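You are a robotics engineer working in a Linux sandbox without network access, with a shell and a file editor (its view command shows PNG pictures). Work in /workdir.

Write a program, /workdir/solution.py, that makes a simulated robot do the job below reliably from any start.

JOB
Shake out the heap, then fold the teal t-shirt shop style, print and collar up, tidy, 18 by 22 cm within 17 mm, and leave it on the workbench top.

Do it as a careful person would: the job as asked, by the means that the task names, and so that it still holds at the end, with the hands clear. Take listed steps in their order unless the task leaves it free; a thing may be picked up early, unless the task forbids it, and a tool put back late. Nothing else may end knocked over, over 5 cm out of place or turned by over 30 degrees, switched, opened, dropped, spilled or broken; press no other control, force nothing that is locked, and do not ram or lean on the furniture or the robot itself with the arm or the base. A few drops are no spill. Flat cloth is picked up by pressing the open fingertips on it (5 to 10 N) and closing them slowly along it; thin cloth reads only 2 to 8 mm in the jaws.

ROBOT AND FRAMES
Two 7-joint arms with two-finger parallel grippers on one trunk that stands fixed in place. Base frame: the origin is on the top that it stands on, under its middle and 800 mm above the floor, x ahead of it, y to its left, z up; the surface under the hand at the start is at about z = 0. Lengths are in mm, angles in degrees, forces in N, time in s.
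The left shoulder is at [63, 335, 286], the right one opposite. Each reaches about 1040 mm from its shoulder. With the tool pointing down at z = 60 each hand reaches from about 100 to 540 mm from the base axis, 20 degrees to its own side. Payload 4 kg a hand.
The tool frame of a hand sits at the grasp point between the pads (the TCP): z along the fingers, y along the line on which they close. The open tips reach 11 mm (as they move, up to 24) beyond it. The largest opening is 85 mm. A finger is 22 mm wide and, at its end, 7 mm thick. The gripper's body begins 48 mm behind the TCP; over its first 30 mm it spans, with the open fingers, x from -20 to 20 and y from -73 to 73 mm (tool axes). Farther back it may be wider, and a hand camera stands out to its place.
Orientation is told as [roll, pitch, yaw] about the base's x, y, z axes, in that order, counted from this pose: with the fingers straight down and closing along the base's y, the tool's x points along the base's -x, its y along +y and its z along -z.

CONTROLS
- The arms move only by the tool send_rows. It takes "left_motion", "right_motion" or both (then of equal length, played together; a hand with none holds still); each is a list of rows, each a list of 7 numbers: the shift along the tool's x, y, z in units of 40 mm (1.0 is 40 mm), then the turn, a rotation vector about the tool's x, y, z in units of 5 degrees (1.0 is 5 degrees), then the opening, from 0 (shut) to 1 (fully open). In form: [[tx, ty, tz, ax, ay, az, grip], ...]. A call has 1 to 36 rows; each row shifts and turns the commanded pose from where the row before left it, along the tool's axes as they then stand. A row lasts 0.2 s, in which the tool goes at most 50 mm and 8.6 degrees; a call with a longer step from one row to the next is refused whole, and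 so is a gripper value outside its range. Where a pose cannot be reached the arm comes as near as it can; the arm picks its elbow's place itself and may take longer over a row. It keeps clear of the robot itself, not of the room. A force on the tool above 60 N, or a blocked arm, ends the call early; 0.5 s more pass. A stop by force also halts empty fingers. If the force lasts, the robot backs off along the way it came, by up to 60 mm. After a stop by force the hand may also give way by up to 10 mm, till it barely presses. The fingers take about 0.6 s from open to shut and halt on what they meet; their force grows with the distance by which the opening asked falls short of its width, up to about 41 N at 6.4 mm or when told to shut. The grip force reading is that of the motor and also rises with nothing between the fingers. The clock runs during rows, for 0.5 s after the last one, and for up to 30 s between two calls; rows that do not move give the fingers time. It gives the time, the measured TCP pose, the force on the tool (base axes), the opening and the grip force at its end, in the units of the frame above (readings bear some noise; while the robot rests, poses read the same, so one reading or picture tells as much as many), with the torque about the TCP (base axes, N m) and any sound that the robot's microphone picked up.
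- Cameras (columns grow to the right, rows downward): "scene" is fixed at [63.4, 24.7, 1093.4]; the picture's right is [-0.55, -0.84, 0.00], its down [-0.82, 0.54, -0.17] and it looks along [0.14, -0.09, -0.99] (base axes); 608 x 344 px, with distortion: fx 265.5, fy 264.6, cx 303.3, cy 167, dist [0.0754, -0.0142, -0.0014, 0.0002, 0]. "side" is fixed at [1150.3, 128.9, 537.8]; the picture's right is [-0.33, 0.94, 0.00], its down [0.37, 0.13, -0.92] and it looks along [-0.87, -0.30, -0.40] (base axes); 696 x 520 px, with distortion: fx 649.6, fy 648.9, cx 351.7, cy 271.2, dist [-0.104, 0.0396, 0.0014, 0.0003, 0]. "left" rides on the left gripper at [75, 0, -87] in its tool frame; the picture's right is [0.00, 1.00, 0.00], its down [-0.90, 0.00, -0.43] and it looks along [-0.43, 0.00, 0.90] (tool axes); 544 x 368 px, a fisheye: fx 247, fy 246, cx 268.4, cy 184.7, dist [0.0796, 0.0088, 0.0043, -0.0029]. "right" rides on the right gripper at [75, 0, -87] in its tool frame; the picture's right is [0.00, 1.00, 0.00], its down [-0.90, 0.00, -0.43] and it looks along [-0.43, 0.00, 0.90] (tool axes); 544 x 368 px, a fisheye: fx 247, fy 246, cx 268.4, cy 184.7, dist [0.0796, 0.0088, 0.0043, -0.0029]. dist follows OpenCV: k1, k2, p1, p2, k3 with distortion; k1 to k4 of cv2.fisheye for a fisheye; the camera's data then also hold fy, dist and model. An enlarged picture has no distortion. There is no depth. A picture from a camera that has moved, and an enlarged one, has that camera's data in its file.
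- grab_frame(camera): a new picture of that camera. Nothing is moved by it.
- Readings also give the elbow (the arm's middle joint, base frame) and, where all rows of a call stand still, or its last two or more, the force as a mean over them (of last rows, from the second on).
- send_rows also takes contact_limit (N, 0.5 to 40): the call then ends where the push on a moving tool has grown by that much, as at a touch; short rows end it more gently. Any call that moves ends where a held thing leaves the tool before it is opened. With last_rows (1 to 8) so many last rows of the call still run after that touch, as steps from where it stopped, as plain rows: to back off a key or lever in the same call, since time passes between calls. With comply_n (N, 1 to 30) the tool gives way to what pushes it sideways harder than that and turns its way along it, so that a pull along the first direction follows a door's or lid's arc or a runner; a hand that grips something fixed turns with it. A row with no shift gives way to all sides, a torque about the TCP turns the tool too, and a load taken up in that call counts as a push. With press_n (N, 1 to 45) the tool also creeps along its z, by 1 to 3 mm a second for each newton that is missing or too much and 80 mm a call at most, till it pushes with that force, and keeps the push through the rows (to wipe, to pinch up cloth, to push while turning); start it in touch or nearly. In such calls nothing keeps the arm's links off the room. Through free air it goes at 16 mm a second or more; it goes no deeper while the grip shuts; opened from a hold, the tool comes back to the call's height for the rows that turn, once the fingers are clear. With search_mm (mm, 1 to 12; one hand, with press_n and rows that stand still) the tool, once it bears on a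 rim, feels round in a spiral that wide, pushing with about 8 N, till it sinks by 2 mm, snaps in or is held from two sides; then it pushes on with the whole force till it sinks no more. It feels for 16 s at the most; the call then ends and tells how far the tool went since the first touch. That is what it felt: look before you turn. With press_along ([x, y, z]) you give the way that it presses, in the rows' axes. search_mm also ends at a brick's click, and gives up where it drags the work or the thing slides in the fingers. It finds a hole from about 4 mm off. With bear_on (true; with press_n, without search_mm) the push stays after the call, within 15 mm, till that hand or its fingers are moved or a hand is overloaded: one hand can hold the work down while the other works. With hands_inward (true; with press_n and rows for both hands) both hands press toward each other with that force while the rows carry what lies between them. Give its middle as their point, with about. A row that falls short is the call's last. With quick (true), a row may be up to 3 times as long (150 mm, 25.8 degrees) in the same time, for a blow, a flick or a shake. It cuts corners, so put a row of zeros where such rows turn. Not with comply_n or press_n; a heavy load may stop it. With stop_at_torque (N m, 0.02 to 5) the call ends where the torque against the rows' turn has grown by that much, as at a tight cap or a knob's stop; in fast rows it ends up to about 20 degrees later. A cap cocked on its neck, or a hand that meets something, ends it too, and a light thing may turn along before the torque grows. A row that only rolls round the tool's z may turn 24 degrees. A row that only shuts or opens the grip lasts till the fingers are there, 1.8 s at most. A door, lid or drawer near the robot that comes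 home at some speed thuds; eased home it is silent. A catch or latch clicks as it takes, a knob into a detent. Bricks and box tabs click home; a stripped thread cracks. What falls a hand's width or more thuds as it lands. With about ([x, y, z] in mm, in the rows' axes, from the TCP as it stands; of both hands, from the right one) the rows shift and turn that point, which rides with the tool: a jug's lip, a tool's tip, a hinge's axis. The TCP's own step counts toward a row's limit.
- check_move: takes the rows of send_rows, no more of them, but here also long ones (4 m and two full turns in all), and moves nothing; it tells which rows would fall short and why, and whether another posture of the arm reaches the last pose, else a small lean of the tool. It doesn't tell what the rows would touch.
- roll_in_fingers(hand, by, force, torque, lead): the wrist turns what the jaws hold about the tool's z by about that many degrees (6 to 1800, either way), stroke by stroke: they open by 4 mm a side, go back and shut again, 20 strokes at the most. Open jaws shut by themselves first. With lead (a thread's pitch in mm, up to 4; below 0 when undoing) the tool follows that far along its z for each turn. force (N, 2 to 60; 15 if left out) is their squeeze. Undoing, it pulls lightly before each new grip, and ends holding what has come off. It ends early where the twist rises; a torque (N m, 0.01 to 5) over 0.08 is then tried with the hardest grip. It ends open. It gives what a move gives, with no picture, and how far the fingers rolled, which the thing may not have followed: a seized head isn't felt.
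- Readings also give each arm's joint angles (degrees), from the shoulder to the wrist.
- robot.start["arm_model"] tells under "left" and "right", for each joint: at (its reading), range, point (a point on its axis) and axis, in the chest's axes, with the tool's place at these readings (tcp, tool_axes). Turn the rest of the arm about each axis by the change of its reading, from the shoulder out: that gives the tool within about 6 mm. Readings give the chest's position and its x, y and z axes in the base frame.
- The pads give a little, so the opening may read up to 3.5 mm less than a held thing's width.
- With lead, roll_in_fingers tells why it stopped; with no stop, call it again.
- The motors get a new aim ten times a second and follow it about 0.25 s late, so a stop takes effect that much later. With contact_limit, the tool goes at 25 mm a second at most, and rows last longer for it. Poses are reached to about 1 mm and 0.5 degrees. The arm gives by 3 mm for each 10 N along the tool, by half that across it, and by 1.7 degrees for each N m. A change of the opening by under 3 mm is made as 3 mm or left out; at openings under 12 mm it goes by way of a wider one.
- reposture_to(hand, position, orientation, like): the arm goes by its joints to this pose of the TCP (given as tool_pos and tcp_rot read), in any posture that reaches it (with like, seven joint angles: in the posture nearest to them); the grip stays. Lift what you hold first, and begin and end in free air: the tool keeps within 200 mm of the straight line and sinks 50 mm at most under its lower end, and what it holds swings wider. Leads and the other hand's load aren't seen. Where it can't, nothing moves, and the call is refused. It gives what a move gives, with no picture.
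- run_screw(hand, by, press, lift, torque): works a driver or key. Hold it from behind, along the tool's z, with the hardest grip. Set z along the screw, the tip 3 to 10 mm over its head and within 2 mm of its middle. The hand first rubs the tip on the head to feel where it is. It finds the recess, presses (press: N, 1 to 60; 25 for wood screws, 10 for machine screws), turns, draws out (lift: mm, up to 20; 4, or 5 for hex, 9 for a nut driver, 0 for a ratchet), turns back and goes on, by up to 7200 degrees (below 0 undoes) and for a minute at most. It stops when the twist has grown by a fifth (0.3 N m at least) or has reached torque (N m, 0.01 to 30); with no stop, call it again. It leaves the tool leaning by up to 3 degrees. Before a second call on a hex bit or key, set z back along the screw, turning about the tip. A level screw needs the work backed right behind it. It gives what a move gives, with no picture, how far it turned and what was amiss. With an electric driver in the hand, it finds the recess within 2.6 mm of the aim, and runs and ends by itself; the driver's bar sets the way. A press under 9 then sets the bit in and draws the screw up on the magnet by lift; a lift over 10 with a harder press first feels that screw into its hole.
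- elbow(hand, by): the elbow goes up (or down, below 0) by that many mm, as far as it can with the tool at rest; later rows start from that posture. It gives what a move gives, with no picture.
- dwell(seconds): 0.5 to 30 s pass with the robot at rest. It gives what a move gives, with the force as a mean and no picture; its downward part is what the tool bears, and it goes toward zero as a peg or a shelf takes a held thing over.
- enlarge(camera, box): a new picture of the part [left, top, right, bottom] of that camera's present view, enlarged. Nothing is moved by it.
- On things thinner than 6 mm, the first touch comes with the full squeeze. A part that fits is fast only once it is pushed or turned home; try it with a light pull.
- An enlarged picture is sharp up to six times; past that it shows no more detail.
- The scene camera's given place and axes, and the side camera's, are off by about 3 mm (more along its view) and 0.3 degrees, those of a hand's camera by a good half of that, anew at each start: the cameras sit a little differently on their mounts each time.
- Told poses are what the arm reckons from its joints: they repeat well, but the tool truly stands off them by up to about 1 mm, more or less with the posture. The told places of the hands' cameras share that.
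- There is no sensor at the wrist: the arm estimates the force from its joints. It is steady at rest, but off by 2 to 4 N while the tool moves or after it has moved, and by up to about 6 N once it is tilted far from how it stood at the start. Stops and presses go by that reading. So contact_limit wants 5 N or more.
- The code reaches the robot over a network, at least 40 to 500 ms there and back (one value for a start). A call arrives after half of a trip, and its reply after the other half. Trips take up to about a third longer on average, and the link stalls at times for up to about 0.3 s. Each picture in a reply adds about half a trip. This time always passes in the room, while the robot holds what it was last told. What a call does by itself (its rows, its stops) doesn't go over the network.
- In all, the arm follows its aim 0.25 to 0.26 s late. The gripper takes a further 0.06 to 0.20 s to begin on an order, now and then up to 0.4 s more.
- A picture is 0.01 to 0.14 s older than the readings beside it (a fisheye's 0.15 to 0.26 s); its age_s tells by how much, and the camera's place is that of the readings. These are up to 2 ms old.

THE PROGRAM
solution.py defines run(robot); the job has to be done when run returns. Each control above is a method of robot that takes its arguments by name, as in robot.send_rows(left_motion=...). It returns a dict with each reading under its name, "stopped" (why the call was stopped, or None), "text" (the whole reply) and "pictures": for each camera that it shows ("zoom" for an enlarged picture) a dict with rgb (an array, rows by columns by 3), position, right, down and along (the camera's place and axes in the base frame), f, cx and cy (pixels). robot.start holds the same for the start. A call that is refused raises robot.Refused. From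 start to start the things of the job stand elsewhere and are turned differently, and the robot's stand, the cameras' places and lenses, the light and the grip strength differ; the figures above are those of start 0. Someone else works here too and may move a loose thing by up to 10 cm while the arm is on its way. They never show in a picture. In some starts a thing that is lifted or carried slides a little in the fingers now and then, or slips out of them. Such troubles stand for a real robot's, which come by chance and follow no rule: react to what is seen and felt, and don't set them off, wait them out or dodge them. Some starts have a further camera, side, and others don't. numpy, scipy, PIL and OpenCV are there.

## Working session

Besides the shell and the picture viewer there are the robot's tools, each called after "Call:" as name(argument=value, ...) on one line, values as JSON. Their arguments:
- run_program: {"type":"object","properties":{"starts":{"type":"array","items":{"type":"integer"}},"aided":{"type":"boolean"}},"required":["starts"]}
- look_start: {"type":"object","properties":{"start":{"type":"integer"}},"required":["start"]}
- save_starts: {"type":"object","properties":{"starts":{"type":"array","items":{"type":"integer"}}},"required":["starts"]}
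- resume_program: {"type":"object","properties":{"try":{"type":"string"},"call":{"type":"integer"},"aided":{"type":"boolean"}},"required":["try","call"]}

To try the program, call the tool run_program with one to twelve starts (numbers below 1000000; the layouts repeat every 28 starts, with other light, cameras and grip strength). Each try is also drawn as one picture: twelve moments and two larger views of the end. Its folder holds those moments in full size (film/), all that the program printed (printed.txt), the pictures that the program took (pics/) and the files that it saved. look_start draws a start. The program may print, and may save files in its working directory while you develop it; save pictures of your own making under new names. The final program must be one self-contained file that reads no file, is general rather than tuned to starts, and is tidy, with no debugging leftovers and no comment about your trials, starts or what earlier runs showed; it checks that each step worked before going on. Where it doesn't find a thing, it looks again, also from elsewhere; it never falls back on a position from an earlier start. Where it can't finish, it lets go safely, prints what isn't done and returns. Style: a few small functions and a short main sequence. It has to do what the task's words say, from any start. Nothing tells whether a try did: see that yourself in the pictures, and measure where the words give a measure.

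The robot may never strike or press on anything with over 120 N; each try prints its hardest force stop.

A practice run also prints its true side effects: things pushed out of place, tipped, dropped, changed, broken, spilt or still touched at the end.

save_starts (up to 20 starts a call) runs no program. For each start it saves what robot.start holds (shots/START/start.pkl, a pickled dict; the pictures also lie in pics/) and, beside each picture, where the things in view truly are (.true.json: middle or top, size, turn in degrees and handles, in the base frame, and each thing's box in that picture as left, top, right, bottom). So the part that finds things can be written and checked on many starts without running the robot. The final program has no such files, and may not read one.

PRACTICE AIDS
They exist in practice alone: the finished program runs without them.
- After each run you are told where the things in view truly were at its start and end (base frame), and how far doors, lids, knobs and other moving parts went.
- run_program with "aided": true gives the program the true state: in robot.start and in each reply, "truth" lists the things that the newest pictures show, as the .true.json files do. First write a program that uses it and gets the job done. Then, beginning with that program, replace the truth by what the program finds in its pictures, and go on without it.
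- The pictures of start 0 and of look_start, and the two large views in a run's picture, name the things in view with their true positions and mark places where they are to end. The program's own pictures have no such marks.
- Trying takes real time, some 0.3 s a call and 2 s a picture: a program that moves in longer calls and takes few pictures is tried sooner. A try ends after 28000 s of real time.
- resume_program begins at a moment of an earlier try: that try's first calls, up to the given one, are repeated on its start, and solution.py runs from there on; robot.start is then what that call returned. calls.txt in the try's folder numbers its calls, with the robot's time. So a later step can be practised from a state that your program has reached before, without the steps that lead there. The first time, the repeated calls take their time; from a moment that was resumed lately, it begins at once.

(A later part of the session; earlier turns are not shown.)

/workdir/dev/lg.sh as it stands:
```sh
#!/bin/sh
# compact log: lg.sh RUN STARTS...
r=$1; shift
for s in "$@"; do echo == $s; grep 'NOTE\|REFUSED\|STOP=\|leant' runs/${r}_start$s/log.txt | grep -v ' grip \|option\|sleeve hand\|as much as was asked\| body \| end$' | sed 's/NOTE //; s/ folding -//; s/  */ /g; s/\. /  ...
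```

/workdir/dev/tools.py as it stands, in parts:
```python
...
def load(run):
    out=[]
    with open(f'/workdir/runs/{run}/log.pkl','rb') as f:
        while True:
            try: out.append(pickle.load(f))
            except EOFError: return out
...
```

Call:
run_program(starts=[114,115,116,117,118,120,121,126,128,129,133,137], aided=false)

```text
start 114: the program ran to its end; ended at 395 s after 115 calls; force stops 0; side effects: none; picture: runs/017_start114/film.png
truly, at the start (base frame, mm): workbench top top [378.0, 414.0, 0.0], turned 45.0 degrees; teal t-shirt middle [123.0, -67.0, 32.0], its own corners (two of the hem, then the upper outer ends) [[180.0, -122.0, 1.0], [125.0, -74.0, 1.0], [162.0, 36.0, 1.0], [104.0, -160.0, 1.0]], the middle of its top edge [83.0, 10.0, 5.0], 21% lying open; parts bin middle [339.0, 596.0, 38.0], turned 43.0 degrees; vise handle middle [227.0, 671.0, 47.0], turned to 0.0 degrees (shut 0.0, open 360.0); vise release button middle [182.0, 557.0, 48.0], slid to -0.0 (shut 0.0, open 6.0); dowel pin middle [818.0, 778.0, 31.0], turned 45.0 degrees; parts bin middle [725.0, 887.0, 38.0], turned 45.0 degrees
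truly, at the end (base frame, mm): workbench top top [378.0, 414.0, 0.0], turned 45.0 degrees; teal t-shirt middle [410.0, 266.0, 14.0], its own corners (two of the hem, then the upper outer ends) [[423.0, 353.0, 14.0], [467.0, 321.0, 11.0], [471.0, 243.0, 14.0], [367.0, 307.0, 9.0]], the middle of its top edge [469.0, 356.0, 5.0], 26% lying open; parts bin middle [339.0, 596.0, 38.0], turned 43.0 degrees; vise release button middle [182.0, 557.0, 48.0], slid to -0.0 (shut 0.0, open 6.0)
truly, parts that move: vise handle turns from 0 (shut) to 360 (open) degrees: 0 at the start, 0 to 0 on the way, 0 at the end; vise release button slides from 0 (shut) to 6 (open) mm: -0 at the start, -0 to -0 on the way, -0 at the end; bench scale tare button slides from 0 (shut) to 2 (open) mm: -0 at the start, -0 to -0 on the way, -0 at the end; vise jaw slides from 0 (shut) to 97 (open) mm: 61.6 at the start, 61.6 to 61.6 on the way, 61.6 at the end
Folded to 174 by 218 mm.

start 115: the program ran to its end; ended at 1197 s after 403 calls; force stops 0; side effects: none; picture: runs/017_start115/film.png
truly, at the start (base frame, mm): workbench top top [11.0, -46.0, 0.0], turned 135.0 degrees; teal t-shirt middle [582.0, -325.0, 32.0], its own corners (two of the hem, then the upper outer ends) [[654.0, -291.0, 1.0], [589.0, -326.0, 1.0], [499.0, -252.0, 1.0], [662.0, -376.0, 1.0]], the middle of its top edge [495.0, -335.0, 5.0], 21% lying open; test block middle [527.0, -520.0, 34.0], turned 123.0 degrees; short bolt middle [425.0, -623.0, 70.0], turned 143.0 degrees; test block middle [435.0, -640.0, 34.0], turned 143.0 degrees; bench scale tare button middle [646.0, -588.0, 19.0], slid to -0.0 (shut 0.0, open 2.0)
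truly, at the end (base frame, mm): workbench top top [11.0, -46.0, 0.0], turned 135.0 degrees; teal t-shirt middle [300.0, -256.0, 6.0], its own corners (two of the hem, then the upper outer ends) [[220.0, -37.0, 2.0], [461.0, -215.0, 2.0], [427.0, -496.0, 8.0], [228.0, -76.0, 14.0]], the middle of its top edge [397.0, -255.0, 7.0], 56% lying open; short bolt middle [425.0, -623.0, 70.0], turned 143.0 degrees
truly, parts that move: bench scale tare button slides from 0 (shut) to 2 (open) mm: -0 at the start, -0 to -0 on the way, -0 at the end; vise release button slides from 0 (shut) to 6 (open) mm: -0 at the start, -0 to -0 on the way, -0 at the end; sash bolt slides from 0 (shut) to 22 (open) mm: -0 at the start, -0 to -0 on the way, -0 at the end; sash lever turns from 0 (shut) to 80 (open) degrees: -0 at the start, -0 to -0 on the way, -0 at the end; vise jaw slides from 0 (shut) to 97 (open) mm: 61.6 at the start, 61.6 to 61.6 on the way, 61.6 at the end; vise handle turns from 0 (shut) to 360 (open) degrees: 0 at the start, 0 to 0 on the way, 0 at the end; gauge slider slides from 0 (shut) to 130 (open) mm: 0 at the start, 0 to 0 on the way, 0 at the end
The folds did not come out tidy.
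The folds did not come out tidy.
Starting a step over: the fingers closed on nothing
Not done: the shirt could not be laid flat and folded tidily in time

start 116: the program ran to its end; ended at 645 s after 204 calls; force stops 0; side effects: none; picture: runs/017_start116/film.png
truly, at the start (base frame, mm): teal t-shirt middle [496.0, -242.0, 32.0], its own corners (two of the hem, then the upper outer ends) [[540.0, -176.0, 1.0], [502.0, -239.0, 1.0], [387.0, -222.0, 1.0], [590.0, -244.0, 1.0]], the middle of its top edge [427.0, -296.0, 5.0], 20% lying open; test block middle [456.0, -449.0, 34.0], turned 123.0 degrees; short bolt middle [355.0, -553.0, 70.0], turned 143.0 degrees; test block middle [364.0, -569.0, 34.0], turned 143.0 degrees; bench scale tare button middle [576.0, -518.0, 19.0], slid to -0.0 (shut 0.0, open 2.0)
truly, at the end (base frame, mm): teal t-shirt middle [341.0, -302.0, 13.0], its own corners (two of the hem, then the upper outer ends) [[391.0, -362.0, 9.0], [332.0, -373.0, 10.0], [283.0, -379.0, 8.0], [401.0, -309.0, 11.0]], the middle of its top edge [407.0, -398.0, 2.0], 28% lying open; short bolt middle [356.0, -554.0, 70.0], turned 143.0 degrees; sash bolt middle [121.0, -719.0, 236.0], slid to -0.0 (shut 0.0, open 22.0); test block middle [365.0, -571.0, 34.0], turned 143.0 degrees; test block middle [456.0, -449.0, 34.0], turned 123.0 degrees; gauge slider middle [349.0, -837.0, 202.0], slid to 0.0 (shut 0.0, open 130.0)
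truly, parts that move: bench scale tare button slides from 0 (shut) to 2 (open) mm: -0 at the start, -0 to -0 on the way, -0 at the end; sash bolt slides from 0 (shut) to 22 (open) mm: -0 at the start, -0 to -0 on the way, -0 at the end; gauge slider slides from 0 (shut) to 130 (open) mm: 0 at the start, 0 to 0 on the way, 0 at the end; sash lever turns from 0 (shut) to 80 (open) degrees: -0 at the start, -0 to -0 on the way, -0 at the end; vise release button slides from 0 (shut) to 6 (open) mm: -0 at the start, -0 to -0 on the way, -0 at the end; vise jaw slides from 0 (shut) to 97 (open) mm: 61.6 at the start, 61.6 to 61.6 on the way, 61.6 at the end; vise handle turns from 0 (shut) to 360 (open) degrees: 0 at the start, 0 to 0 on the way, 0 at the end
Folded to 189 by 225 mm.

start 117: the program ran to its end; ended at 354 s after 117 calls; force stops 0; side effects: none; picture: runs/017_start117/film.png
truly, at the start (base frame, mm): workbench top top [11.0, -46.0, 0.0], turned 135.0 degrees; teal t-shirt middle [586.0, -296.0, 32.0], its own corners (two of the hem, then the upper outer ends) [[633.0, -232.0, 1.0], [593.0, -293.0, 1.0], [478.0, -271.0, 1.0], [680.0, -303.0, 1.0]], the middle of its top edge [514.0, -346.0, 5.0], 21% lying open; test block middle [527.0, -520.0, 34.0], turned 123.0 degrees; short bolt middle [425.0, -623.0, 70.0], turned 143.0 degrees; test block middle [435.0, -640.0, 34.0], turned 143.0 degrees; bench scale tare button middle [646.0, -588.0, 19.0], slid to -0.0 (shut 0.0, open 2.0); bench scale middle [624.0, -688.0, 9.0], turned 135.0 degrees
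truly, at the end (base frame, mm): workbench top top [11.0, -46.0, 0.0], turned 135.0 degrees; teal t-shirt middle [354.0, -302.0, 14.0], its own corners (two of the hem, then the upper outer ends) [[412.0, -374.0, 13.0], [368.0, -387.0, 9.0], [314.0, -340.0, 9.0], [392.0, -303.0, 11.0]], the middle of its top edge [386.0, -402.0, 9.0], 26% lying open; gauge slider middle [419.0, -908.0, 202.0], slid to 0.0 (shut 0.0, open 130.0); spray bottle trigger middle [712.0, -1108.0, 385.0], turned to -0.0 degrees (shut 0.0, open 20.0); spray bottle middle [686.0, -1082.0, 295.0], turned 135.0 degrees; sponge middle [827.0, -940.0, 176.0]; bench scale middle [624.0, -688.0, 9.0], turned 135.0 degrees
truly, parts that move: bench scale tare button slides from 0 (shut) to 2 (open) mm: -0 at the start, -0 to -0 on the way, -0 at the end; gauge slider slides from 0 (shut) to 130 (open) mm: 0 at the start, 0 to 0 on the way, 0 at the end; vise release button slides from 0 (shut) to 6 (open) mm: -0 at the start, -0 to -0 on the way, -0 at the end; sash bolt slides from 0 (shut) to 22 (open) mm: -0 at the start, -0 to -0 on the way, -0 at the end; sash lever turns from 0 (shut) to 80 (open) degrees: -0 at the start, -0 to -0 on the way, -0 at the end; vise jaw slides from 0 (shut) to 97 (open) mm: 61.6 at the start, 61.6 to 61.6 on the way, 61.6 at the end; vise handle turns from 0 (shut) to 360 (open) degrees: 0 at the start, 0 to 0 on the way, 0 at the end; spray bottle trigger turns from 0 (shut) to 20 (open) degrees: -0 at the start, -0 to -0 on the way, -0 at the end
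Folded to 174 by 219 mm.

start 118: the program ran to its end; ended at 375 s after 113 calls; force stops 0; side effects: none; picture: runs/017_start118/film.png
truly, at the start (base frame, mm): workbench top top [275.0, 240.0, 0.0], turned -90.0 degrees; teal t-shirt middle [77.0, 850.0, 32.0], its own corners (two of the hem, then the upper outer ends) [[-2.0, 856.0, 1.0], [71.0, 854.0, 1.0], [113.0, 745.0, 1.0], [34.0, 934.0, 1.0]], the middle of its top edge [157.0, 815.0, 5.0], 21% lying open; parts bin middle [432.0, 139.0, 38.0], turned -92.0 degrees; long bolt middle [555.0, 374.0, 89.0], turned -90.0 degrees; vise handle middle [564.0, 164.0, 47.0], turned to 0.0 degrees (shut 0.0, open 360.0); test block middle [563.0, 391.0, 43.0], turned -90.0 degrees; vise release button middle [516.0, 277.0, 48.0], slid to -0.0 (shut 0.0, open 6.0); vise jaw middle [564.0, 346.0, 33.0], slid to 61.6 (shut 0.0, open 97.0); sash bolt middle [673.0, 894.0, 236.0], slid to -0.0 (shut 0.0, open 22.0); parts bin middle [364.0, -340.0, 38.0], turned -90.0 degrees; short bolt middle [390.0, 942.0, 70.0], turned -82.0 degrees; dowel pin middle [222.0, -329.0, 31.0], turned -90.0 degrees
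truly, at the end (base frame, mm): workbench top top [275.0, 240.0, 0.0], turned -90.0 degrees; teal t-shirt middle [183.0, 102.0, 16.0], its own corners (two of the hem, then the upper outer ends) [[136.0, 170.0, 7.0], [182.0, 180.0, 10.0], [247.0, 140.0, 15.0], [108.0, 83.0, 15.0]], the middle of its top edge [147.0, 207.0, 2.0], 25% lying open; vise release button middle [516.0, 277.0, 48.0], slid to -0.0 (shut 0.0, open 6.0); parts bin middle [432.0, 139.0, 38.0], turned -92.0 degrees; long bolt middle [555.0, 374.0, 89.0], turned -90.0 degrees; vise handle middle [564.0, 164.0, 47.0], turned to 0.0 degrees (shut 0.0, open 360.0)
truly, parts that move: vise handle turns from 0 (shut) to 360 (open) degrees: 0 at the start, 0 to 0 on the way, 0 at the end; vise release button slides from 0 (shut) to 6 (open) mm: -0 at the start, -0 to -0 on the way, -0 at the end; vise jaw slides from 0 (shut) to 97 (open) mm: 61.6 at the start, 61.6 to 61.6 on the way, 61.6 at the end; sash bolt slides from 0 (shut) to 22 (open) mm: -0 at the start, -0 to -0 on the way, -0 at the end; bench scale tare button slides from 0 (shut) to 2 (open) mm: -0 at the start, -0 to -0 on the way, -0 at the end; silver housing bushing slides from 0 (shut) to 12 (open) mm: 0 at the start, 0 to 0 on the way, 0 at the end
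Folded to 182 by 218 mm.

start 120: the program ran to its end; ended at 438 s after 130 calls; force stops 0; side effects: none; picture: runs/017_start120/film.png
truly, at the start (base frame, mm): workbench top top [275.0, 240.0, 0.0], turned -90.0 degrees; teal t-shirt middle [39.0, 843.0, 32.0], its own corners (two of the hem, then the upper outer ends) [[-40.0, 838.0, 1.0], [32.0, 847.0, 1.0], [89.0, 745.0, 1.0], [-17.0, 920.0, 1.0]], the middle of its top edge [123.0, 821.0, 5.0], 20% lying open; long bolt middle [555.0, 374.0, 89.0], turned -90.0 degrees; test block middle [563.0, 391.0, 43.0], turned -90.0 degrees; vise jaw middle [564.0, 346.0, 33.0], slid to 61.6 (shut 0.0, open 97.0); vise release button middle [516.0, 277.0, 48.0], slid to -0.0 (shut 0.0, open 6.0); parts bin middle [432.0, 139.0, 38.0], turned -92.0 degrees; vise handle middle [564.0, 164.0, 47.0], turned to 0.0 degrees (shut 0.0, open 360.0)
truly, at the end (base frame, mm): workbench top top [275.0, 240.0, 0.0], turned -90.0 degrees; teal t-shirt middle [184.0, 134.0, 14.0], its own corners (two of the hem, then the upper outer ends) [[141.0, 205.0, 9.0], [201.0, 201.0, 12.0], [236.0, 171.0, 21.0], [127.0, 160.0, 9.0]], the middle of its top edge [145.0, 243.0, 3.0], 27% lying open; long bolt middle [555.0, 374.0, 89.0], turned -90.0 degrees; vise release button middle [516.0, 277.0, 48.0], slid to -0.0 (shut 0.0, open 6.0); parts bin middle [432.0, 139.0, 38.0], turned -92.0 degrees; test block middle [563.0, 391.0, 43.0], turned -90.0 degrees; vise jaw middle [564.0, 346.0, 33.0], slid to 61.6 (shut 0.0, open 97.0); vise handle middle [564.0, 164.0, 47.0], turned to 0.0 degrees (shut 0.0, open 360.0)
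truly, parts that move: vise jaw slides from 0 (shut) to 97 (open) mm: 61.6 at the start, 61.6 to 61.6 on the way, 61.6 at the end; vise release button slides from 0 (shut) to 6 (open) mm: -0 at the start, -0 to -0 on the way, -0 at the end; vise handle turns from 0 (shut) to 360 (open) degrees: 0 at the start, 0 to 0 on the way, 0 at the end; bench scale tare button slides from 0 (shut) to 2 (open) mm: -0 at the start, -0 to -0 on the way, -0 at the end; silver housing bushing slides from 0 (shut) to 12 (open) mm: 0 at the start, 0 to 0 on the way, 0 at the end
Folded to 177 by 225 mm.

start 121: the program ran to its end; ended at 1026 s after 307 calls; force stops 0; side effects: none; picture: runs/017_start121/film.png
truly, at the start (base frame, mm): workbench top top [275.0, 190.0, 0.0], turned -90.0 degrees; teal t-shirt middle [47.0, 808.0, 32.0], its own corners (two of the hem, then the upper outer ends) [[-31.0, 793.0, 1.0], [40.0, 810.0, 1.0], [109.0, 716.0, 1.0], [-18.0, 877.0, 1.0]], the middle of its top edge [133.0, 796.0, 5.0], 21% lying open; parts bin middle [432.0, 89.0, 38.0], turned -92.0 degrees; vise handle middle [564.0, 114.0, 47.0], turned to 0.0 degrees (shut 0.0, open 360.0); long bolt middle [555.0, 324.0, 89.0], turned -90.0 degrees; vise release button middle [516.0, 227.0, 48.0], slid to -0.0 (shut 0.0, open 6.0); sash bolt middle [673.0, 844.0, 236.0], slid to -0.0 (shut 0.0, open 22.0); short bolt middle [390.0, 892.0, 70.0], turned -82.0 degrees; test block middle [563.0, 341.0, 43.0], turned -90.0 degrees; test block middle [395.0, 910.0, 34.0], turned -82.0 degrees; vise jaw middle [564.0, 296.0, 33.0], slid to 61.6 (shut 0.0, open 97.0); sash lever middle [670.0, 870.0, 117.0], turned to -0.0 degrees (shut 0.0, open 80.0);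 test block middle [245.0, 890.0, 34.0], turned -102.0 degrees
truly, at the end (base frame, mm): workbench top top [275.0, 190.0, 0.0], turned -90.0 degrees; teal t-shirt middle [183.0, 503.0, 14.0], its own corners (two of the hem, then the upper outer ends) [[141.0, 557.0, 12.0], [205.0, 552.0, 7.0], [288.0, 534.0, 7.0], [142.0, 528.0, 11.0]], the middle of its top edge [151.0, 623.0, 2.0], 29% lying open; long bolt middle [555.0, 324.0, 89.0], turned -90.0 degrees; vise release button middle [516.0, 227.0, 48.0], slid to -0.0 (shut 0.0, open 6.0); parts bin middle [432.0, 89.0, 38.0], turned -92.0 degrees
truly, parts that move: vise handle turns from 0 (shut) to 360 (open) degrees: 0 at the start, 0 to 0 on the way, 0 at the end; vise release button slides from 0 (shut) to 6 (open) mm: -0 at the start, -0 to -0 on the way, -0 at the end; sash bolt slides from 0 (shut) to 22 (open) mm: -0 at the start, -0 to -0 on the way, -0 at the end; vise jaw slides from 0 (shut) to 97 (open) mm: 61.6 at the start, 61.6 to 61.6 on the way, 61.6 at the end; sash lever turns from 0 (shut) to 80 (open) degrees: -0 at the start, -0 to -0 on the way, -0 at the end; bench scale tare button slides from 0 (shut) to 2 (open) mm: -0 at the start, -0 to -0 on the way, -0 at the end; silver housing bushing slides from 0 (shut) to 12 (open) mm: 0 at the start, 0 to 0 on the way, 0 at the end
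The folds did not come out tidy.
The folds did not come out tidy.
Not done: the folds did not come out tidy.

start 126: the program ran to its end; ended at 848 s after 269 calls; force stops 0; side effects: none; picture: runs/017_start126/film.png
truly, at the start (base frame, mm): workbench top top [378.0, 414.0, 0.0], turned 45.0 degrees; teal t-shirt middle [164.0, -96.0, 32.0], its own corners (two of the hem, then the upper outer ends) [[199.0, -167.0, 1.0], [164.0, -103.0, 1.0], [236.0, -12.0, 1.0], [115.0, -176.0, 1.0]], the middle of its top edge [152.0, -9.0, 5.0], 21% lying open; parts bin middle [339.0, 596.0, 38.0], turned 43.0 degrees; vise release button middle [182.0, 557.0, 48.0], slid to -0.0 (shut 0.0, open 6.0); long bolt middle [86.0, 517.0, 89.0], turned 45.0 degrees
truly, at the end (base frame, mm): workbench top top [378.0, 414.0, 0.0], turned 45.0 degrees; teal t-shirt middle [420.0, 249.0, 16.0], its own corners (two of the hem, then the upper outer ends) [[434.0, 345.0, 14.0], [477.0, 310.0, 8.0], [471.0, 266.0, 15.0], [345.0, 239.0, 16.0]], the middle of its top edge [479.0, 339.0, 9.0], 25% lying open
truly, parts that move: vise release button slides from 0 (shut) to 6 (open) mm: -0 at the start, -0 to -0 on the way, -0 at the end; bench scale tare button slides from 0 (shut) to 2 (open) mm: -0 at the start, -0 to -0 on the way, -0 at the end; vise handle turns from 0 (shut) to 360 (open) degrees: 0 at the start, 0 to 0 on the way, 0 at the end; vise jaw slides from 0 (shut) to 97 (open) mm: 61.6 at the start, 61.6 to 61.6 on the way, 61.6 at the end; sash bolt slides from 0 (shut) to 22 (open) mm: -0 at the start, -0 to -0 on the way, -0 at the end; sash lever turns from 0 (shut) to 80 (open) degrees: -0 at the start, -0 to -0 on the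 way, -0 at the end
The folds did not come out tidy.
Starting a fold over: stopped in row 11 (left hand): the held thing left the tool
Folded to 177 by 210 mm.

start 128: the program ran to its end; ended at 416 s after 140 calls; force stops 0; side effects: none; picture: runs/017_start128/film.png
truly, at the start (base frame, mm): workbench top top [187.0, 11.0, 0.0], turned -135.0 degrees; teal t-shirt middle [368.0, 545.0, 32.0], its own corners (two of the hem, then the upper outer ends) [[307.0, 596.0, 1.0], [365.0, 552.0, 1.0], [336.0, 439.0, 1.0], [380.0, 639.0, 1.0]], the middle of its top edge [413.0, 471.0, 5.0], 21% lying open; long bolt middle [480.0, -93.0, 89.0], turned -135.0 degrees; test block middle [661.0, 527.0, 34.0], turned -147.0 degrees; vise release button middle [384.0, -133.0, 48.0], slid to -0.0 (shut 0.0, open 6.0); test block middle [498.0, -86.0, 43.0], turned -135.0 degrees; vise jaw middle [467.0, -119.0, 33.0], slid to 61.6 (shut 0.0, open 97.0); bench scale tare button middle [730.0, 646.0, 19.0], slid to -0.0 (shut 0.0, open 2.0); parts bin middle [227.0, -172.0, 38.0], turned -137.0 degrees; short bolt middle [765.0, 426.0, 70.0], turned -127.0 degrees; vise handle middle [338.0, -247.0, 47.0], turned to 0.0 degrees (shut 0.0, open 360.0); test block middle [781.0, 435.0, 34.0], turned -127.0 degrees; bench scale middle [829.0, 625.0, 9.0], turned -135.0 degrees
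truly, at the end (base frame, mm): workbench top top [187.0, 11.0, 0.0], turned -135.0 degrees; teal t-shirt middle [372.0, 384.0, 14.0], its own corners (two of the hem, then the upper outer ends) [[338.0, 458.0, 10.0], [429.0, 456.0, 12.0], [398.0, 426.0, 5.0], [311.0, 378.0, 9.0]], the middle of its top edge [371.0, 502.0, 2.0], 29% lying open
truly, parts that move: vise release button slides from 0 (shut) to 6 (open) mm: -0 at the start, -0 to -0 on the way, -0 at the end; vise jaw slides from 0 (shut) to 97 (open) mm: 61.6 at the start, 61.6 to 61.6 on the way, 61.6 at the end; bench scale tare button slides from 0 (shut) to 2 (open) mm: -0 at the start, -0 to -0 on the way, -0 at the end; vise handle turns from 0 (shut) to 360 (open) degrees: 0 at the start, 0 to 0 on the way, 0 at the end; sash bolt slides from 0 (shut) to 22 (open) mm: -0 at the start, -0 to -0 on the way, -0 at the end; sash lever turns from 0 (shut) to 80 (open) degrees: -0 at the start, -0 to -0 on the way, -0 at the end; gauge slider slides from 0 (shut) to 130 (open) mm: 0 at the start, 0 to 0 on the way, 0 at the end
Folded to 183 by 229 mm.

start 129: the program ran to its end; ended at 843 s after 261 calls; force stops 0; side effects: none; picture: runs/017_start129/film.png
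truly, at the start (base frame, mm): workbench top top [225.0, 240.0, 0.0], turned -90.0 degrees; teal t-shirt middle [46.0, 836.0, 32.0], its own corners (two of the hem, then the upper outer ends) [[-34.0, 836.0, 1.0], [39.0, 840.0, 1.0], [90.0, 735.0, 1.0], [-5.0, 916.0, 1.0]], the middle of its top edge [128.0, 809.0, 5.0], 21% lying open; parts bin middle [382.0, 139.0, 38.0], turned -92.0 degrees; vise handle middle [514.0, 164.0, 47.0], turned to 0.0 degrees (shut 0.0, open 360.0); vise release button middle [466.0, 277.0, 48.0], slid to -0.0 (shut 0.0, open 6.0); long bolt middle [505.0, 374.0, 89.0], turned -90.0 degrees; test block middle [513.0, 391.0, 43.0], turned -90.0 degrees; vise jaw middle [514.0, 346.0, 33.0], slid to 61.6 (shut 0.0, open 97.0); sash bolt middle [623.0, 894.0, 236.0], slid to -0.0 (shut 0.0, open 22.0)
truly, at the end (base frame, mm): workbench top top [225.0, 240.0, 0.0], turned -90.0 degrees; teal t-shirt middle [150.0, 139.0, 15.0], its own corners (two of the hem, then the upper outer ends) [[78.0, 202.0, 10.0], [148.0, 234.0, 8.0], [226.0, 172.0, 9.0], [71.0, 86.0, 5.0]], the middle of its top edge [109.0, 251.0, 4.0], 28% lying open; long bolt middle [505.0, 374.0, 89.0], turned -90.0 degrees; vise release button middle [466.0, 277.0, 48.0], slid to -0.0 (shut 0.0, open 6.0); parts bin middle [382.0, 139.0, 38.0], turned -92.0 degrees; vise handle middle [514.0, 164.0, 47.0], turned to 0.0 degrees (shut 0.0, open 360.0); vise jaw middle [514.0, 346.0, 33.0], slid to 61.6 (shut 0.0, open 97.0); test block middle [513.0, 391.0, 43.0], turned -90.0 degrees
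truly, parts that move: vise handle turns from 0 (shut) to 360 (open) degrees: 0 at the start, 0 to 0 on the way, 0 at the end; vise release button slides from 0 (shut) to 6 (open) mm: -0 at the start, -0 to -0 on the way, -0 at the end; vise jaw slides from 0 (shut) to 97 (open) mm: 61.6 at the start, 61.6 to 61.6 on the way, 61.6 at the end; sash bolt slides from 0 (shut) to 22 (open) mm: -0 at the start, -0 to -0 on the way, -0 at the end; bench scale tare button slides from 0 (shut) to 2 (open) mm: -0 at the start, -0 to -0 on the way, -0 at the end; silver housing bushing slides from 0 (shut) to 12 (open) mm: 0 at the start, 0 to 0 on the way, 0 at the end
Folded to 193 by 216 mm.

start 133: the program ran to its end; ended at 472 s after 132 calls; force stops 0; side effects: none; picture: runs/017_start133/film.png
truly, at the start (base frame, mm): workbench top top [275.0, 190.0, 0.0], turned -90.0 degrees; teal t-shirt middle [52.0, 805.0, 32.0], its own corners (two of the hem, then the upper outer ends) [[-27.0, 796.0, 1.0], [45.0, 808.0, 1.0], [107.0, 710.0, 1.0], [-8.0, 879.0, 1.0]], the middle of its top edge [137.0, 787.0, 5.0], 20% lying open; parts bin middle [432.0, 89.0, 38.0], turned -92.0 degrees; vise handle middle [564.0, 114.0, 47.0], turned to 0.0 degrees (shut 0.0, open 360.0); long bolt middle [555.0, 324.0, 89.0], turned -90.0 degrees; vise release button middle [516.0, 227.0, 48.0], slid to -0.0 (shut 0.0, open 6.0); test block middle [563.0, 341.0, 43.0], turned -90.0 degrees; vise jaw middle [564.0, 296.0, 33.0], slid to 61.6 (shut 0.0, open 97.0); sash bolt middle [673.0, 844.0, 236.0], slid to -0.0 (shut 0.0, open 22.0); short bolt middle [390.0, 892.0, 70.0], turned -82.0 degrees
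truly, at the end (base frame, mm): workbench top top [275.0, 190.0, 0.0], turned -90.0 degrees; teal t-shirt middle [188.0, 108.0, 13.0], its own corners (two of the hem, then the upper outer ends) [[148.0, 175.0, 8.0], [192.0, 189.0, 9.0], [258.0, 136.0, 14.0], [154.0, 138.0, 9.0]], the middle of its top edge [179.0, 219.0, 2.0], 27% lying open; long bolt middle [555.0, 324.0, 89.0], turned -90.0 degrees; vise release button middle [516.0, 227.0, 48.0], slid to -0.0 (shut 0.0, open 6.0); test block middle [563.0, 341.0, 43.0], turned -90.0 degrees; vise jaw middle [564.0, 296.0, 33.0], slid to 61.6 (shut 0.0, open 97.0); parts bin middle [432.0, 89.0, 38.0], turned -92.0 degrees
truly, parts that move: vise handle turns from 0 (shut) to 360 (open) degrees: 0 at the start, 0 to 0 on the way, 0 at the end; vise release button slides from 0 (shut) to 6 (open) mm: -0 at the start, -0 to -0 on the way, -0 at the end; vise jaw slides from 0 (shut) to 97 (open) mm: 61.6 at the start, 61.6 to 61.6 on the way, 61.6 at the end; sash bolt slides from 0 (shut) to 22 (open) mm: -0 at the start, -0 to -0 on the way, -0 at the end; bench scale tare button slides from 0 (shut) to 2 (open) mm: -0 at the start, -0 to -0 on the way, -0 at the end
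Folded to 182 by 219 mm.

start 137: the program ran to its end; ended at 413 s after 132 calls; force stops 0; side effects: none; picture: runs/017_start137/film.png
truly, at the start (base frame, mm): workbench top top [275.0, 190.0, 0.0], turned -90.0 degrees; teal t-shirt middle [64.0, 812.0, 32.0], its own corners (two of the hem, then the upper outer ends) [[-13.0, 832.0, 1.0], [58.0, 817.0, 1.0], [81.0, 703.0, 1.0], [35.0, 902.0, 1.0]], the middle of its top edge [137.0, 764.0, 5.0], 21% lying open; parts bin middle [432.0, 89.0, 38.0], turned -92.0 degrees; vise handle middle [564.0, 114.0, 47.0], turned to 0.0 degrees (shut 0.0, open 360.0); long bolt middle [555.0, 324.0, 89.0], turned -90.0 degrees; vise release button middle [516.0, 227.0, 48.0], slid to -0.0 (shut 0.0, open 6.0); test block middle [563.0, 341.0, 43.0], turned -90.0 degrees; vise jaw middle [564.0, 296.0, 33.0], slid to 61.6 (shut 0.0, open 97.0); sash bolt middle [673.0, 844.0, 236.0], slid to -0.0 (shut 0.0, open 22.0); short bolt middle [390.0, 892.0, 70.0], turned -82.0 degrees
truly, at the end (base frame, mm): workbench top top [275.0, 190.0, 0.0], turned -90.0 degrees; teal t-shirt middle [248.0, 119.0, 17.0], its own corners (two of the hem, then the upper outer ends) [[178.0, 191.0, 9.0], [287.0, 215.0, 2.0], [292.0, 120.0, 28.0], [177.0, 109.0, 11.0]], the middle of its top edge [215.0, 217.0, 5.0], 25% lying open; long bolt middle [555.0, 324.0, 89.0], turned -90.0 degrees; vise release button middle [516.0, 227.0, 48.0], slid to -0.0 (shut 0.0, open 6.0); test block middle [563.0, 341.0, 43.0], turned -90.0 degrees; vise jaw middle [564.0, 296.0, 33.0], slid to 61.6 (shut 0.0, open 97.0); parts bin middle [432.0, 89.0, 38.0], turned -92.0 degrees
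truly, parts that move: vise handle turns from 0 (shut) to 360 (open) degrees: 0 at the start, 0 to 0 on the way, 0 at the end; vise release button slides from 0 (shut) to 6 (open) mm: -0 at the start, -0 to -0 on the way, -0 at the end; vise jaw slides from 0 (shut) to 97 (open) mm: 61.6 at the start, 61.6 to 61.6 on the way, 61.6 at the end; sash bolt slides from 0 (shut) to 22 (open) mm: -0 at the start, -0 to -0 on the way, -0 at the end; bench scale tare button slides from 0 (shut) to 2 (open) mm: -0 at the start, -0 to -0 on the way, -0 at the end; silver housing bushing slides from 0 (shut) to 12 (open) mm: 0 at the start, 0 to 0 on the way, 0 at the end
Folded to 179 by 207 mm.
```

```bash
cd /workdir; sed -i 's/^/ /' /dev/null; cat dev/t39.py; sh dev/lg.sh 017 115 121 126 116 | cut -c1-140
```

```text
from sights import *
for run in sys.argv[1:]:
  for d in sorted(glob.glob(f'runs/{run}_start*')):
    for f in sorted(glob.glob(f'{d}/sight*.pkl')):
        text=pickle.load(open(f,'rb'))[0]
        if 'made 3' not in text: continue
        s,v,text,frame,truth,n=sight_of(f); dd=np.ptp(s.bounds(frame),axis=0)
        print(d[9:],n,dd.round(),f'fill {s.area/dd.prod():.2f} slant {s.collar_slant(frame):.0f} off {s.printed.sum()*4 and s.print_offset(frame):.0f} print {s.printed.sum()*4}', *((within(frame,np.array(truth['neck'])).round(),truth['neck'][2],'top',truth['top_z']) if truth else ()), text[-5:])
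== 115
#12 t=18.1 area 27012 share 0.19 print 0 []
#28 t=70.8 area 48476 share 0.35 print 996 ['tip']
#28 t=70.8 chosen [ 200 -336 120] costs [108, 113]
#47 t=117.4 area 97932 share 0.52 print 0 ['ends']
#47 t=117.4 chosen [224 0 22] costs [146]
#67 t=169.2 fold cost 76 own 0 via [[[164, -118], [164, -118], [23, -118]], [[120, -396], [120, -396], [53, -396]]]
#67 t=169.2 area 135404 share 0.77 print 0 ready
#67 t=169.2 fold cost 76 own 0 via [[[164, -118], [164, -118], [23, -118]], [[120, -396], [120, -396], [53, -396]]]
#81 t=218.5 rect [282 436] made 1 bounds [[-194.0, -421.0], [88.0, 15.0]] fill 0.84 print 0 frame [227 -0 22] tidy True
#81 t=218.5 fold cost 68 own 12 via [[[-167, -110], [-167, -110], [-29, -110]], [[-128, -389], [-128, -389], [-43, -389]]]
#96 t=263.6 rect [186 437] made 2 bounds [[-93.0, -424.0], [93.0, 13.0]] fill 0.94 print 0 frame [219 -3 23] tidy True
#96 t=263.6 fold cost 55 own 56 via [[[71, -29], [71, -29], [71, -418]], [[-64, -36], [-64, -36], [-64, -411]]]
#114 t=315.6 rect [194 218] made 3 bounds [[-97.0, -205.0], [97.0, 13.0]] fill 0.92 print 7376 frame [ 324 -229 20] tidy False
#114 t=315.6 area 38916 share 0.24 print 7376 []
#129 t=367.1 area 38088 share 0.21 print 2900 ['tip']
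#144 t=418.4 area 47248 share 0.31 print 0 ['tip']
#144 t=418.4 chosen [ 200 -312 128] costs [88, 88, 334, 363]
#163 t=483.6 area 96520 share 0.46 print 0 ['ends']
#163 t=483.6 chosen [224 0 22] costs [154]
#182 t=537.2 area 133632 share 0.77 print 6624 ['hem']
#182 t=537.2 chosen [ 224 -336 112] costs [119, 124, 183, 186]
#201 t=589.1 area 99972 share 0.57 print 0 ['cuffs']
#201 t=589.1 chosen [224 0 22] costs [159]
#221 t=638.3 fold cost 77 own 17 via [[[-157, -117], [-157, -117], [-30, -117]], [[-127, -398], [-127, -398], [-46, -398]]]
#221 t=638.3 area 133540 share 0.77 print 0 ready
#221 t=638.3 fold cost 77 own 17 via [[[-157, -117], [-157, -117], [-30, -117]], [[-127, -398], [-127, -398], [-46, -398]]]
#236 t=688.1 rect [274 437] made 1 bounds [[-91.0, -425.0], [183.0, 13.0]] fill 0.87 print 0 frame [228 -3 22] tidy True
#236 t=688.1 fold cost 56 own 0 via [[[153, -110], [153, -110], [34, -110]], [[127, -398], [127, -398], [42, -398]]]
#250 t=731.8 rect [178 439] made 2 bounds [[-89.0, -426.0], [89.0, 13.0]] fill 0.93 print 0 frame [224 -4 23] tidy True
#250 t=731.8 fold cost 59 own 59 via [[[65, -27], [65, -27], [65, -420]], [[-63, -34], [-63, -34], [-63, -413]]]
#267 t=785.0 rect [195 220] made 3 bounds [[-98.0, -207.0], [98.0, 13.0]] fill 0.83 print 4908 frame [ 332 -238 19] tidy False
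#267 t=785.0 area 35864 share 0.23 print 4908 []
#282 t=830.8 area 41616 share 0.24 print 0 ['tip']
#297 t=879.0 area 53740 share 0.30 print 44 ['tip']
#297 t=879.0 chosen [ 200 -336 120] costs [88, 90, 454, 481]
#316 t=939.7 area 75432 share 0.53 print 596 ['ends']
#331 t=991.6 area 51028 share 0.31 print 4248 ['tip']
#331 t=991.6 chosen [ 200 -336 120] costs [86, 89, 368, 399]
#350 t=1056.7 area 77820 share 0.42 print 4 ['ends']
#368 t=1104.0 area 48708 share 0.27 print 3004 ['tip']
#368 t=1104.0 chosen [ 200 -336 120] costs [89, 92]
#382 t=1141.8 area 47908 share 0.29 print 2984 ['tip']
#382 t=1141.8 chosen [ 272 -336 135] costs [269, 284]
#401 t=1192.6 area 78316 share 0.39 print 3836 ['ends']
== 121
#12 t=33.3 area 27048 share 0.19 print 16 []
#29 t=112.2 area 52568 share 0.32 print 156 ['tip']
#29 t=112.2 chosen [ 80 432 128] costs [759, 860]
#47 t=170.5 area 91000 share 0.60 print 6432 ['ends']
#47 t=170.5 chosen [ 80 432 128] costs [765, 847]
#65 t=243.9 area 92584 share 0.58 print 8 ['cuffs']
#65 t=243.9 chosen [ 264 -218 -165] costs [1259]
#86 t=313.7 fold cost 657 own 17 via [[[-123, -384], [-123, -384], [-50, -384]], [[-152, -102], [-152, -102], [-35, -102]]]
#86 t=313.7 area 131744 share 0.76 print 0 ready
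#86 t=313.7 fold cost 657 own 17 via [[[-123, -384], [-123, -384], [-50, -384]], [[-152, -102], [-152, -102], [-35, -102]]]
#102 t=359.4 rect [290 435] made 1 bounds [[-88.0, -421.0], [202.0, 14.0]] fill 0.81 print 0 frame [ 270 -214 195] tidy True
#102 t=359.4 fold cost 543 own 16 via [[[-56, -378], [-66, -378], [-136, -378]], [[-56, -80], [-66, -80], [-136, -80]]]
#116 t=395.1 rect [334 435] made 1 bounds [[-87.0, -421.0], [246.0, 13.0]] fill 0.72 print 0 frame [ 344 -194 197] tidy True
#116 t=395.1 fold cost 259 own 111 via [[[127, -401], [127, -401], [66, -401]], [[220, -109], [220, -109], [-17, -109]]]
#131 t=437.8 rect [193 434] made 2 bounds [[-97.0, -421.0], [97.0, 13.0]] fill 0.91 print 0 frame [ 334 -197 197] tidy True
#131 t=437.8 fold cost 73 own 73 via [[[-68, -29], [-68, -29], [-68, -418]], [[66, -38], [66, -38], [66, -409]]]
#146 t=495.3 rect [204 214] made 3 bounds [[-102.0, -201.0], [102.0, 13.0]] fill 0.88 print 8144 frame [256 39 194] tidy False
#146 t=495.3 area 38252 share 0.23 print 8144 []
#167 t=568.2 area 26520 share 0.21 print 432 ['tip']
#182 t=627.0 area 35200 share 0.26 print 0 ['tip']
#197 t=685.9 area 49168 share 0.28 print 0 ['tip']
#197 t=685.9 chosen [ 80 432 128] costs [766, 831]
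#216 t=750.5 area 94804 share 0.57 print 0 ['ends']
#216 t=750.5 chosen [344 600 -60] costs [2250, 2237]
#236 t=810.0 area 115596 share 0.57 print 0 ['cuffs']
#236 t=810.0 chosen [ 344 168 -165] costs [2772]
#257 t=870.6 fold cost 971 own 137 via [[[127, -401], [222, -401], [126, -401]], [[173, -112], [268, -112], [94, -112]]]
#257 t=870.6 area 129512 share 0.73 print 4 ready
#257 t=870.6 fold cost 971 own 137 via [[[127, -401], [222, -401], [126, -401]], [[173, -112], [268, -112], [94, -112]]]
#276 t=933.4 rect [297 430] made 1 bounds [[-203.0, -421.0], [94.0, 9.0]] fill 0.81 print 0 frame [281 165 197] tidy True
#276 t=933.4 fold cost 428 own 52 via [[[-125, -382], [-125, -382], [-42, -382]], [[-165, -108], [-165, -108], [-21, -108]]]
#290 t=975.0 rect [176 429] made 2 bounds [[-88.0, -416.0], [88.0, 13.0]] fill 0.92 print 0 frame [275 173 196] tidy True
#290 t=975.0 fold cost 353 own 343 via [[[-76, -24], [-76, -24], [-76, -423]], [[63, -37], [63, -37], [63, -410]]]
#307 t=1024.7 rect [208 234] made 3 bounds [[-104.0, -221.0], [104.0, 13.0]] fill 0.77 print 6076 frame [217 424 200] tidy False
== 126
#12 t=15.5 area 27500 share 0.19 print 0 []
#29 t=86.8 area 47628 share 0.26 print 8 ['tip']
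#29 t=86.8 chosen [224 288 45] costs [89, 100, 353, 396]
#49 t=143.2 area 76812 share 0.42 print 5772 ['ends']
#49 t=143.2 chosen [224 288 45] costs [114, 128, 313, 326]
#69 t=197.1 area 93584 share 0.51 print 24 ['cuffs']
#69 t=197.1 chosen [186 8 150] costs [158]
#88 t=251.4 fold cost 76 own 8 via [[[-124, -391], [-189, -391], [-99, -391]], [[-150, -108], [-215, -108], [-87, -108]]]
#88 t=251.4 area 131900 share 0.76 print 0 ready
#88 t=251.4 fold cost 76 own 8 via [[[-124, -391], [-189, -391], [-99, -391]], [[-150, -108], [-215, -108], [-87, -108]]]
#102 t=302.9 rect [311 435] made 1 bounds [[-85.0, -422.0], [226.0, 13.0]] fill 0.77 print 0 frame [245 -20 151] tidy True
#102 t=302.9 fold cost 53 own 9 via [[[127, -398], [127, -398], [53, -398]], [[200, -114], [200, -114], [-8, -114]]]
#116 t=348.0 rect [184 432] made 2 bounds [[-92.0, -419.0], [92.0, 13.0]] fill 0.92 print 0 frame [241 -19 151] tidy True
#116 t=348.0 fold cost 41 own 44 via [[[66, -36], [66, -36], [66, -411]], [[-68, -31], [-68, -31], [-68, -416]]]
#134 t=396.7 rect [182 213] made 3 bounds [[-91.0, -200.0], [91.0, 13.0]] fill 0.93 print 7392 frame [359 187 152] tidy False
#134 t=396.7 area 36012 share 0.23 print 7392 []
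#149 t=454.5 area 39488 share 0.25 print 0 ['tip']
#164 t=517.5 area 53220 share 0.29 print 0 ['tip']
#164 t=517.5 chosen [224 288 45] costs [90, 103, 454, 520]
#183 t=583.8 area 93180 share 0.56 print 5972 ['ends']
#183 t=583.8 chosen [224 288 45] costs [98, 111, 554, 578]
#202 t=645.1 area 96716 share 0.59 print 16 ['cuffs']
#202 t=645.1 chosen [186 8 150] costs [157]
#221 t=698.4 fold cost 80 own 12 via [[[-127, -396], [-222, -396], [-126, -396]], [[-160, -122], [-255, -122], [-107, -122]]]
#221 t=698.4 area 131340 share 0.76 print 0 ready
#221 t=698.4 fold cost 80 own 12 via [[[-127, -396], [-222, -396], [-126, -396]], [[-160, -122], [-255, -122], [-107, -122]]]
#235 t=749.2 rect [324 428] made 1 bounds [[-94.0, -420.0], [231.0, 8.0]] fill 0.76 print 0 frame [236 -13 147] tidy True
#235 t=749.2 fold cost 61 own 18 via [[[116, -395], [116, -395], [60, -395]], [[205, -114], [205, -114], [-31, -114]]]
#249 t=793.3 rect [173 429] made 2 bounds [[-86.0, -416.0], [86.0, 13.0]] fill 0.95 print 0 frame [248 -16 149] tidy True
#249 t=793.3 fold cost 47 own 47 via [[[65, -27], [65, -27], [65, -420]], [[-65, -36], [-65, -36], [-65, -411]]]
#261 send_rows t=830.6 real=2784 left_motion=11 right_motion=11 STOP=stopped in row 11 (left hand): the held thing left the tool; the comman
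#269 t=847.4 rect [177 210] made 3 bounds [[-88.0, -197.0], [88.0, 13.0]] fill 0.91 print 5960 frame [377 182 150] tidy True
== 116
#12 t=22.2 area 26276 share 0.19 print 0 []
#27 t=87.6 area 58060 share 0.27 print 6696 ['tip']
#27 t=87.6 chosen [ 176 -288 128] costs [201, 222, 492, 530]
#35 send_rows t=123.8 real=485 left_motion=9 right_motion=9 contact_limit=5 STOP=stopped in row 8 (left hand): the held thing left the tool;
#46 t=143.6 area 41324 share 0.27 print 16 ['ends']
#61 t=196.5 area 51792 share 0.30 print 0 ['tip']
#61 t=196.5 chosen [ 176 -288 128] costs [185, 202, 506, 528]
#80 t=251.0 area 70592 share 0.42 print 0 ['ends']
#95 t=305.0 area 50460 share 0.29 print 3164 ['tip']
#95 t=305.0 chosen [ 176 -288 128] costs [185, 209, 421, 456]
#114 t=360.7 area 88144 share 0.52 print 6552 ['ends']
#114 t=360.7 chosen [ 176 -288 135] costs [234, 260]
#134 t=419.6 area 96508 share 0.53 print 0 ['cuffs']
#134 t=419.6 chosen [183 4 30] costs [319]
#153 t=478.5 fold cost 272 own 51 via [[[-158, -118], [-158, -118], [-29, -118]], [[-125, -393], [-125, -393], [-48, -393]]]
#153 t=478.5 area 131756 share 0.75 print 0 ready
#153 t=478.5 fold cost 272 own 51 via [[[-158, -118], [-158, -118], [-29, -118]], [[-125, -393], [-125, -393], [-48, -393]]]
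REFUSED reposture_to left [ 72 -199 174] it found no way there; nothing moved
#171 t=537.3 rect [305 429] made 1 bounds [[-102.0, -417.0], [203.0, 12.0]] fill 0.81 print 0 frame [167 -10 32] tidy True
#171 t=537.3 fold cost 140 own 8 via [[[173, -100], [173, -100], [2, -100]], [[129, -390], [129, -390], [23, -390]]]
#185 t=587.2 rect [183 432] made 2 bounds [[-92.0, -419.0], [92.0, 13.0]] fill 0.92 print 0 frame [161 -16 32] tidy True
#185 t=587.2 fold cost 183 own 179 via [[[67, -28], [67, -28], [67, -419]], [[-69, -36], [-69, -36], [-69, -411]]]
#203 t=643.4 rect [189 225] made 3 bounds [[-95.0, -212.0], [95.0, 13.0]] fill 0.88 print 5848 frame [ 292 -228 32] tidy Truesed: couldn't edit /dev/null: not a regular file
```

```bash
cd /workdir && python3 dev/t39.py 017; cat > dev/pk.py <<'E'
# montage of all packages of some runs
import sys,glob,pickle,subprocess
a=[]
for run in sys.argv[1:]:
  for d in sorted(glob.glob(f'runs/{run}*' if 'start' in run else f'runs/{run}_start*')):
    for i,f in enumerate(sorted(glob.glob(f'{d}/sight*.pkl'))):
        if 'made 3' in pickle.load(open(f,'rb'))[0]: a.append(f'{d[5:]}:{i}:-100')
subprocess.run(['python3','dev/close.py','5','165',*a])
E
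rm -f v/a.png; python3 dev/pk.py 017
```

```text
start114 115 [174. 218.] fill 0.94 slant 1 off 7 print 7628  True
start115 114 [194. 218.] fill 0.92 slant 1 off 13 print 7376 False
start115 267 [195. 220.] fill 0.83 slant 21 off 13 print 4908 False
start116 203 [189. 225.] fill 0.88 slant 7 off 11 print 5848  True
start117 117 [174. 219.] fill 0.93 slant 4 off 4 print 6540  True
start118 113 [182. 218.] fill 0.87 slant 5 off 2 print 6144  True
start120 130 [177. 225.] fill 0.92 slant 2 off 12 print 7624  True
start121 146 [204. 214.] fill 0.88 slant 5 off 3 print 8144 False
start121 307 [208. 234.] fill 0.77 slant 16 off 12 print 6076 False
start126 134 [182. 213.] fill 0.93 slant 12 off 8 print 7392 False
start126 269 [177. 210.] fill 0.91 slant 4 off 2 print 5960  True
start128 140 [183. 229.] fill 0.92 slant 5 off 6 print 6760  True
start129 261 [193. 216.] fill 0.90 slant 2 off 11 print 6368  True
start133 132 [182. 219.] fill 0.91 slant 11 off 3 print 8444  True
start137 131 [179. 207.] fill 0.90 slant 3 off 2 print 6068  True
```

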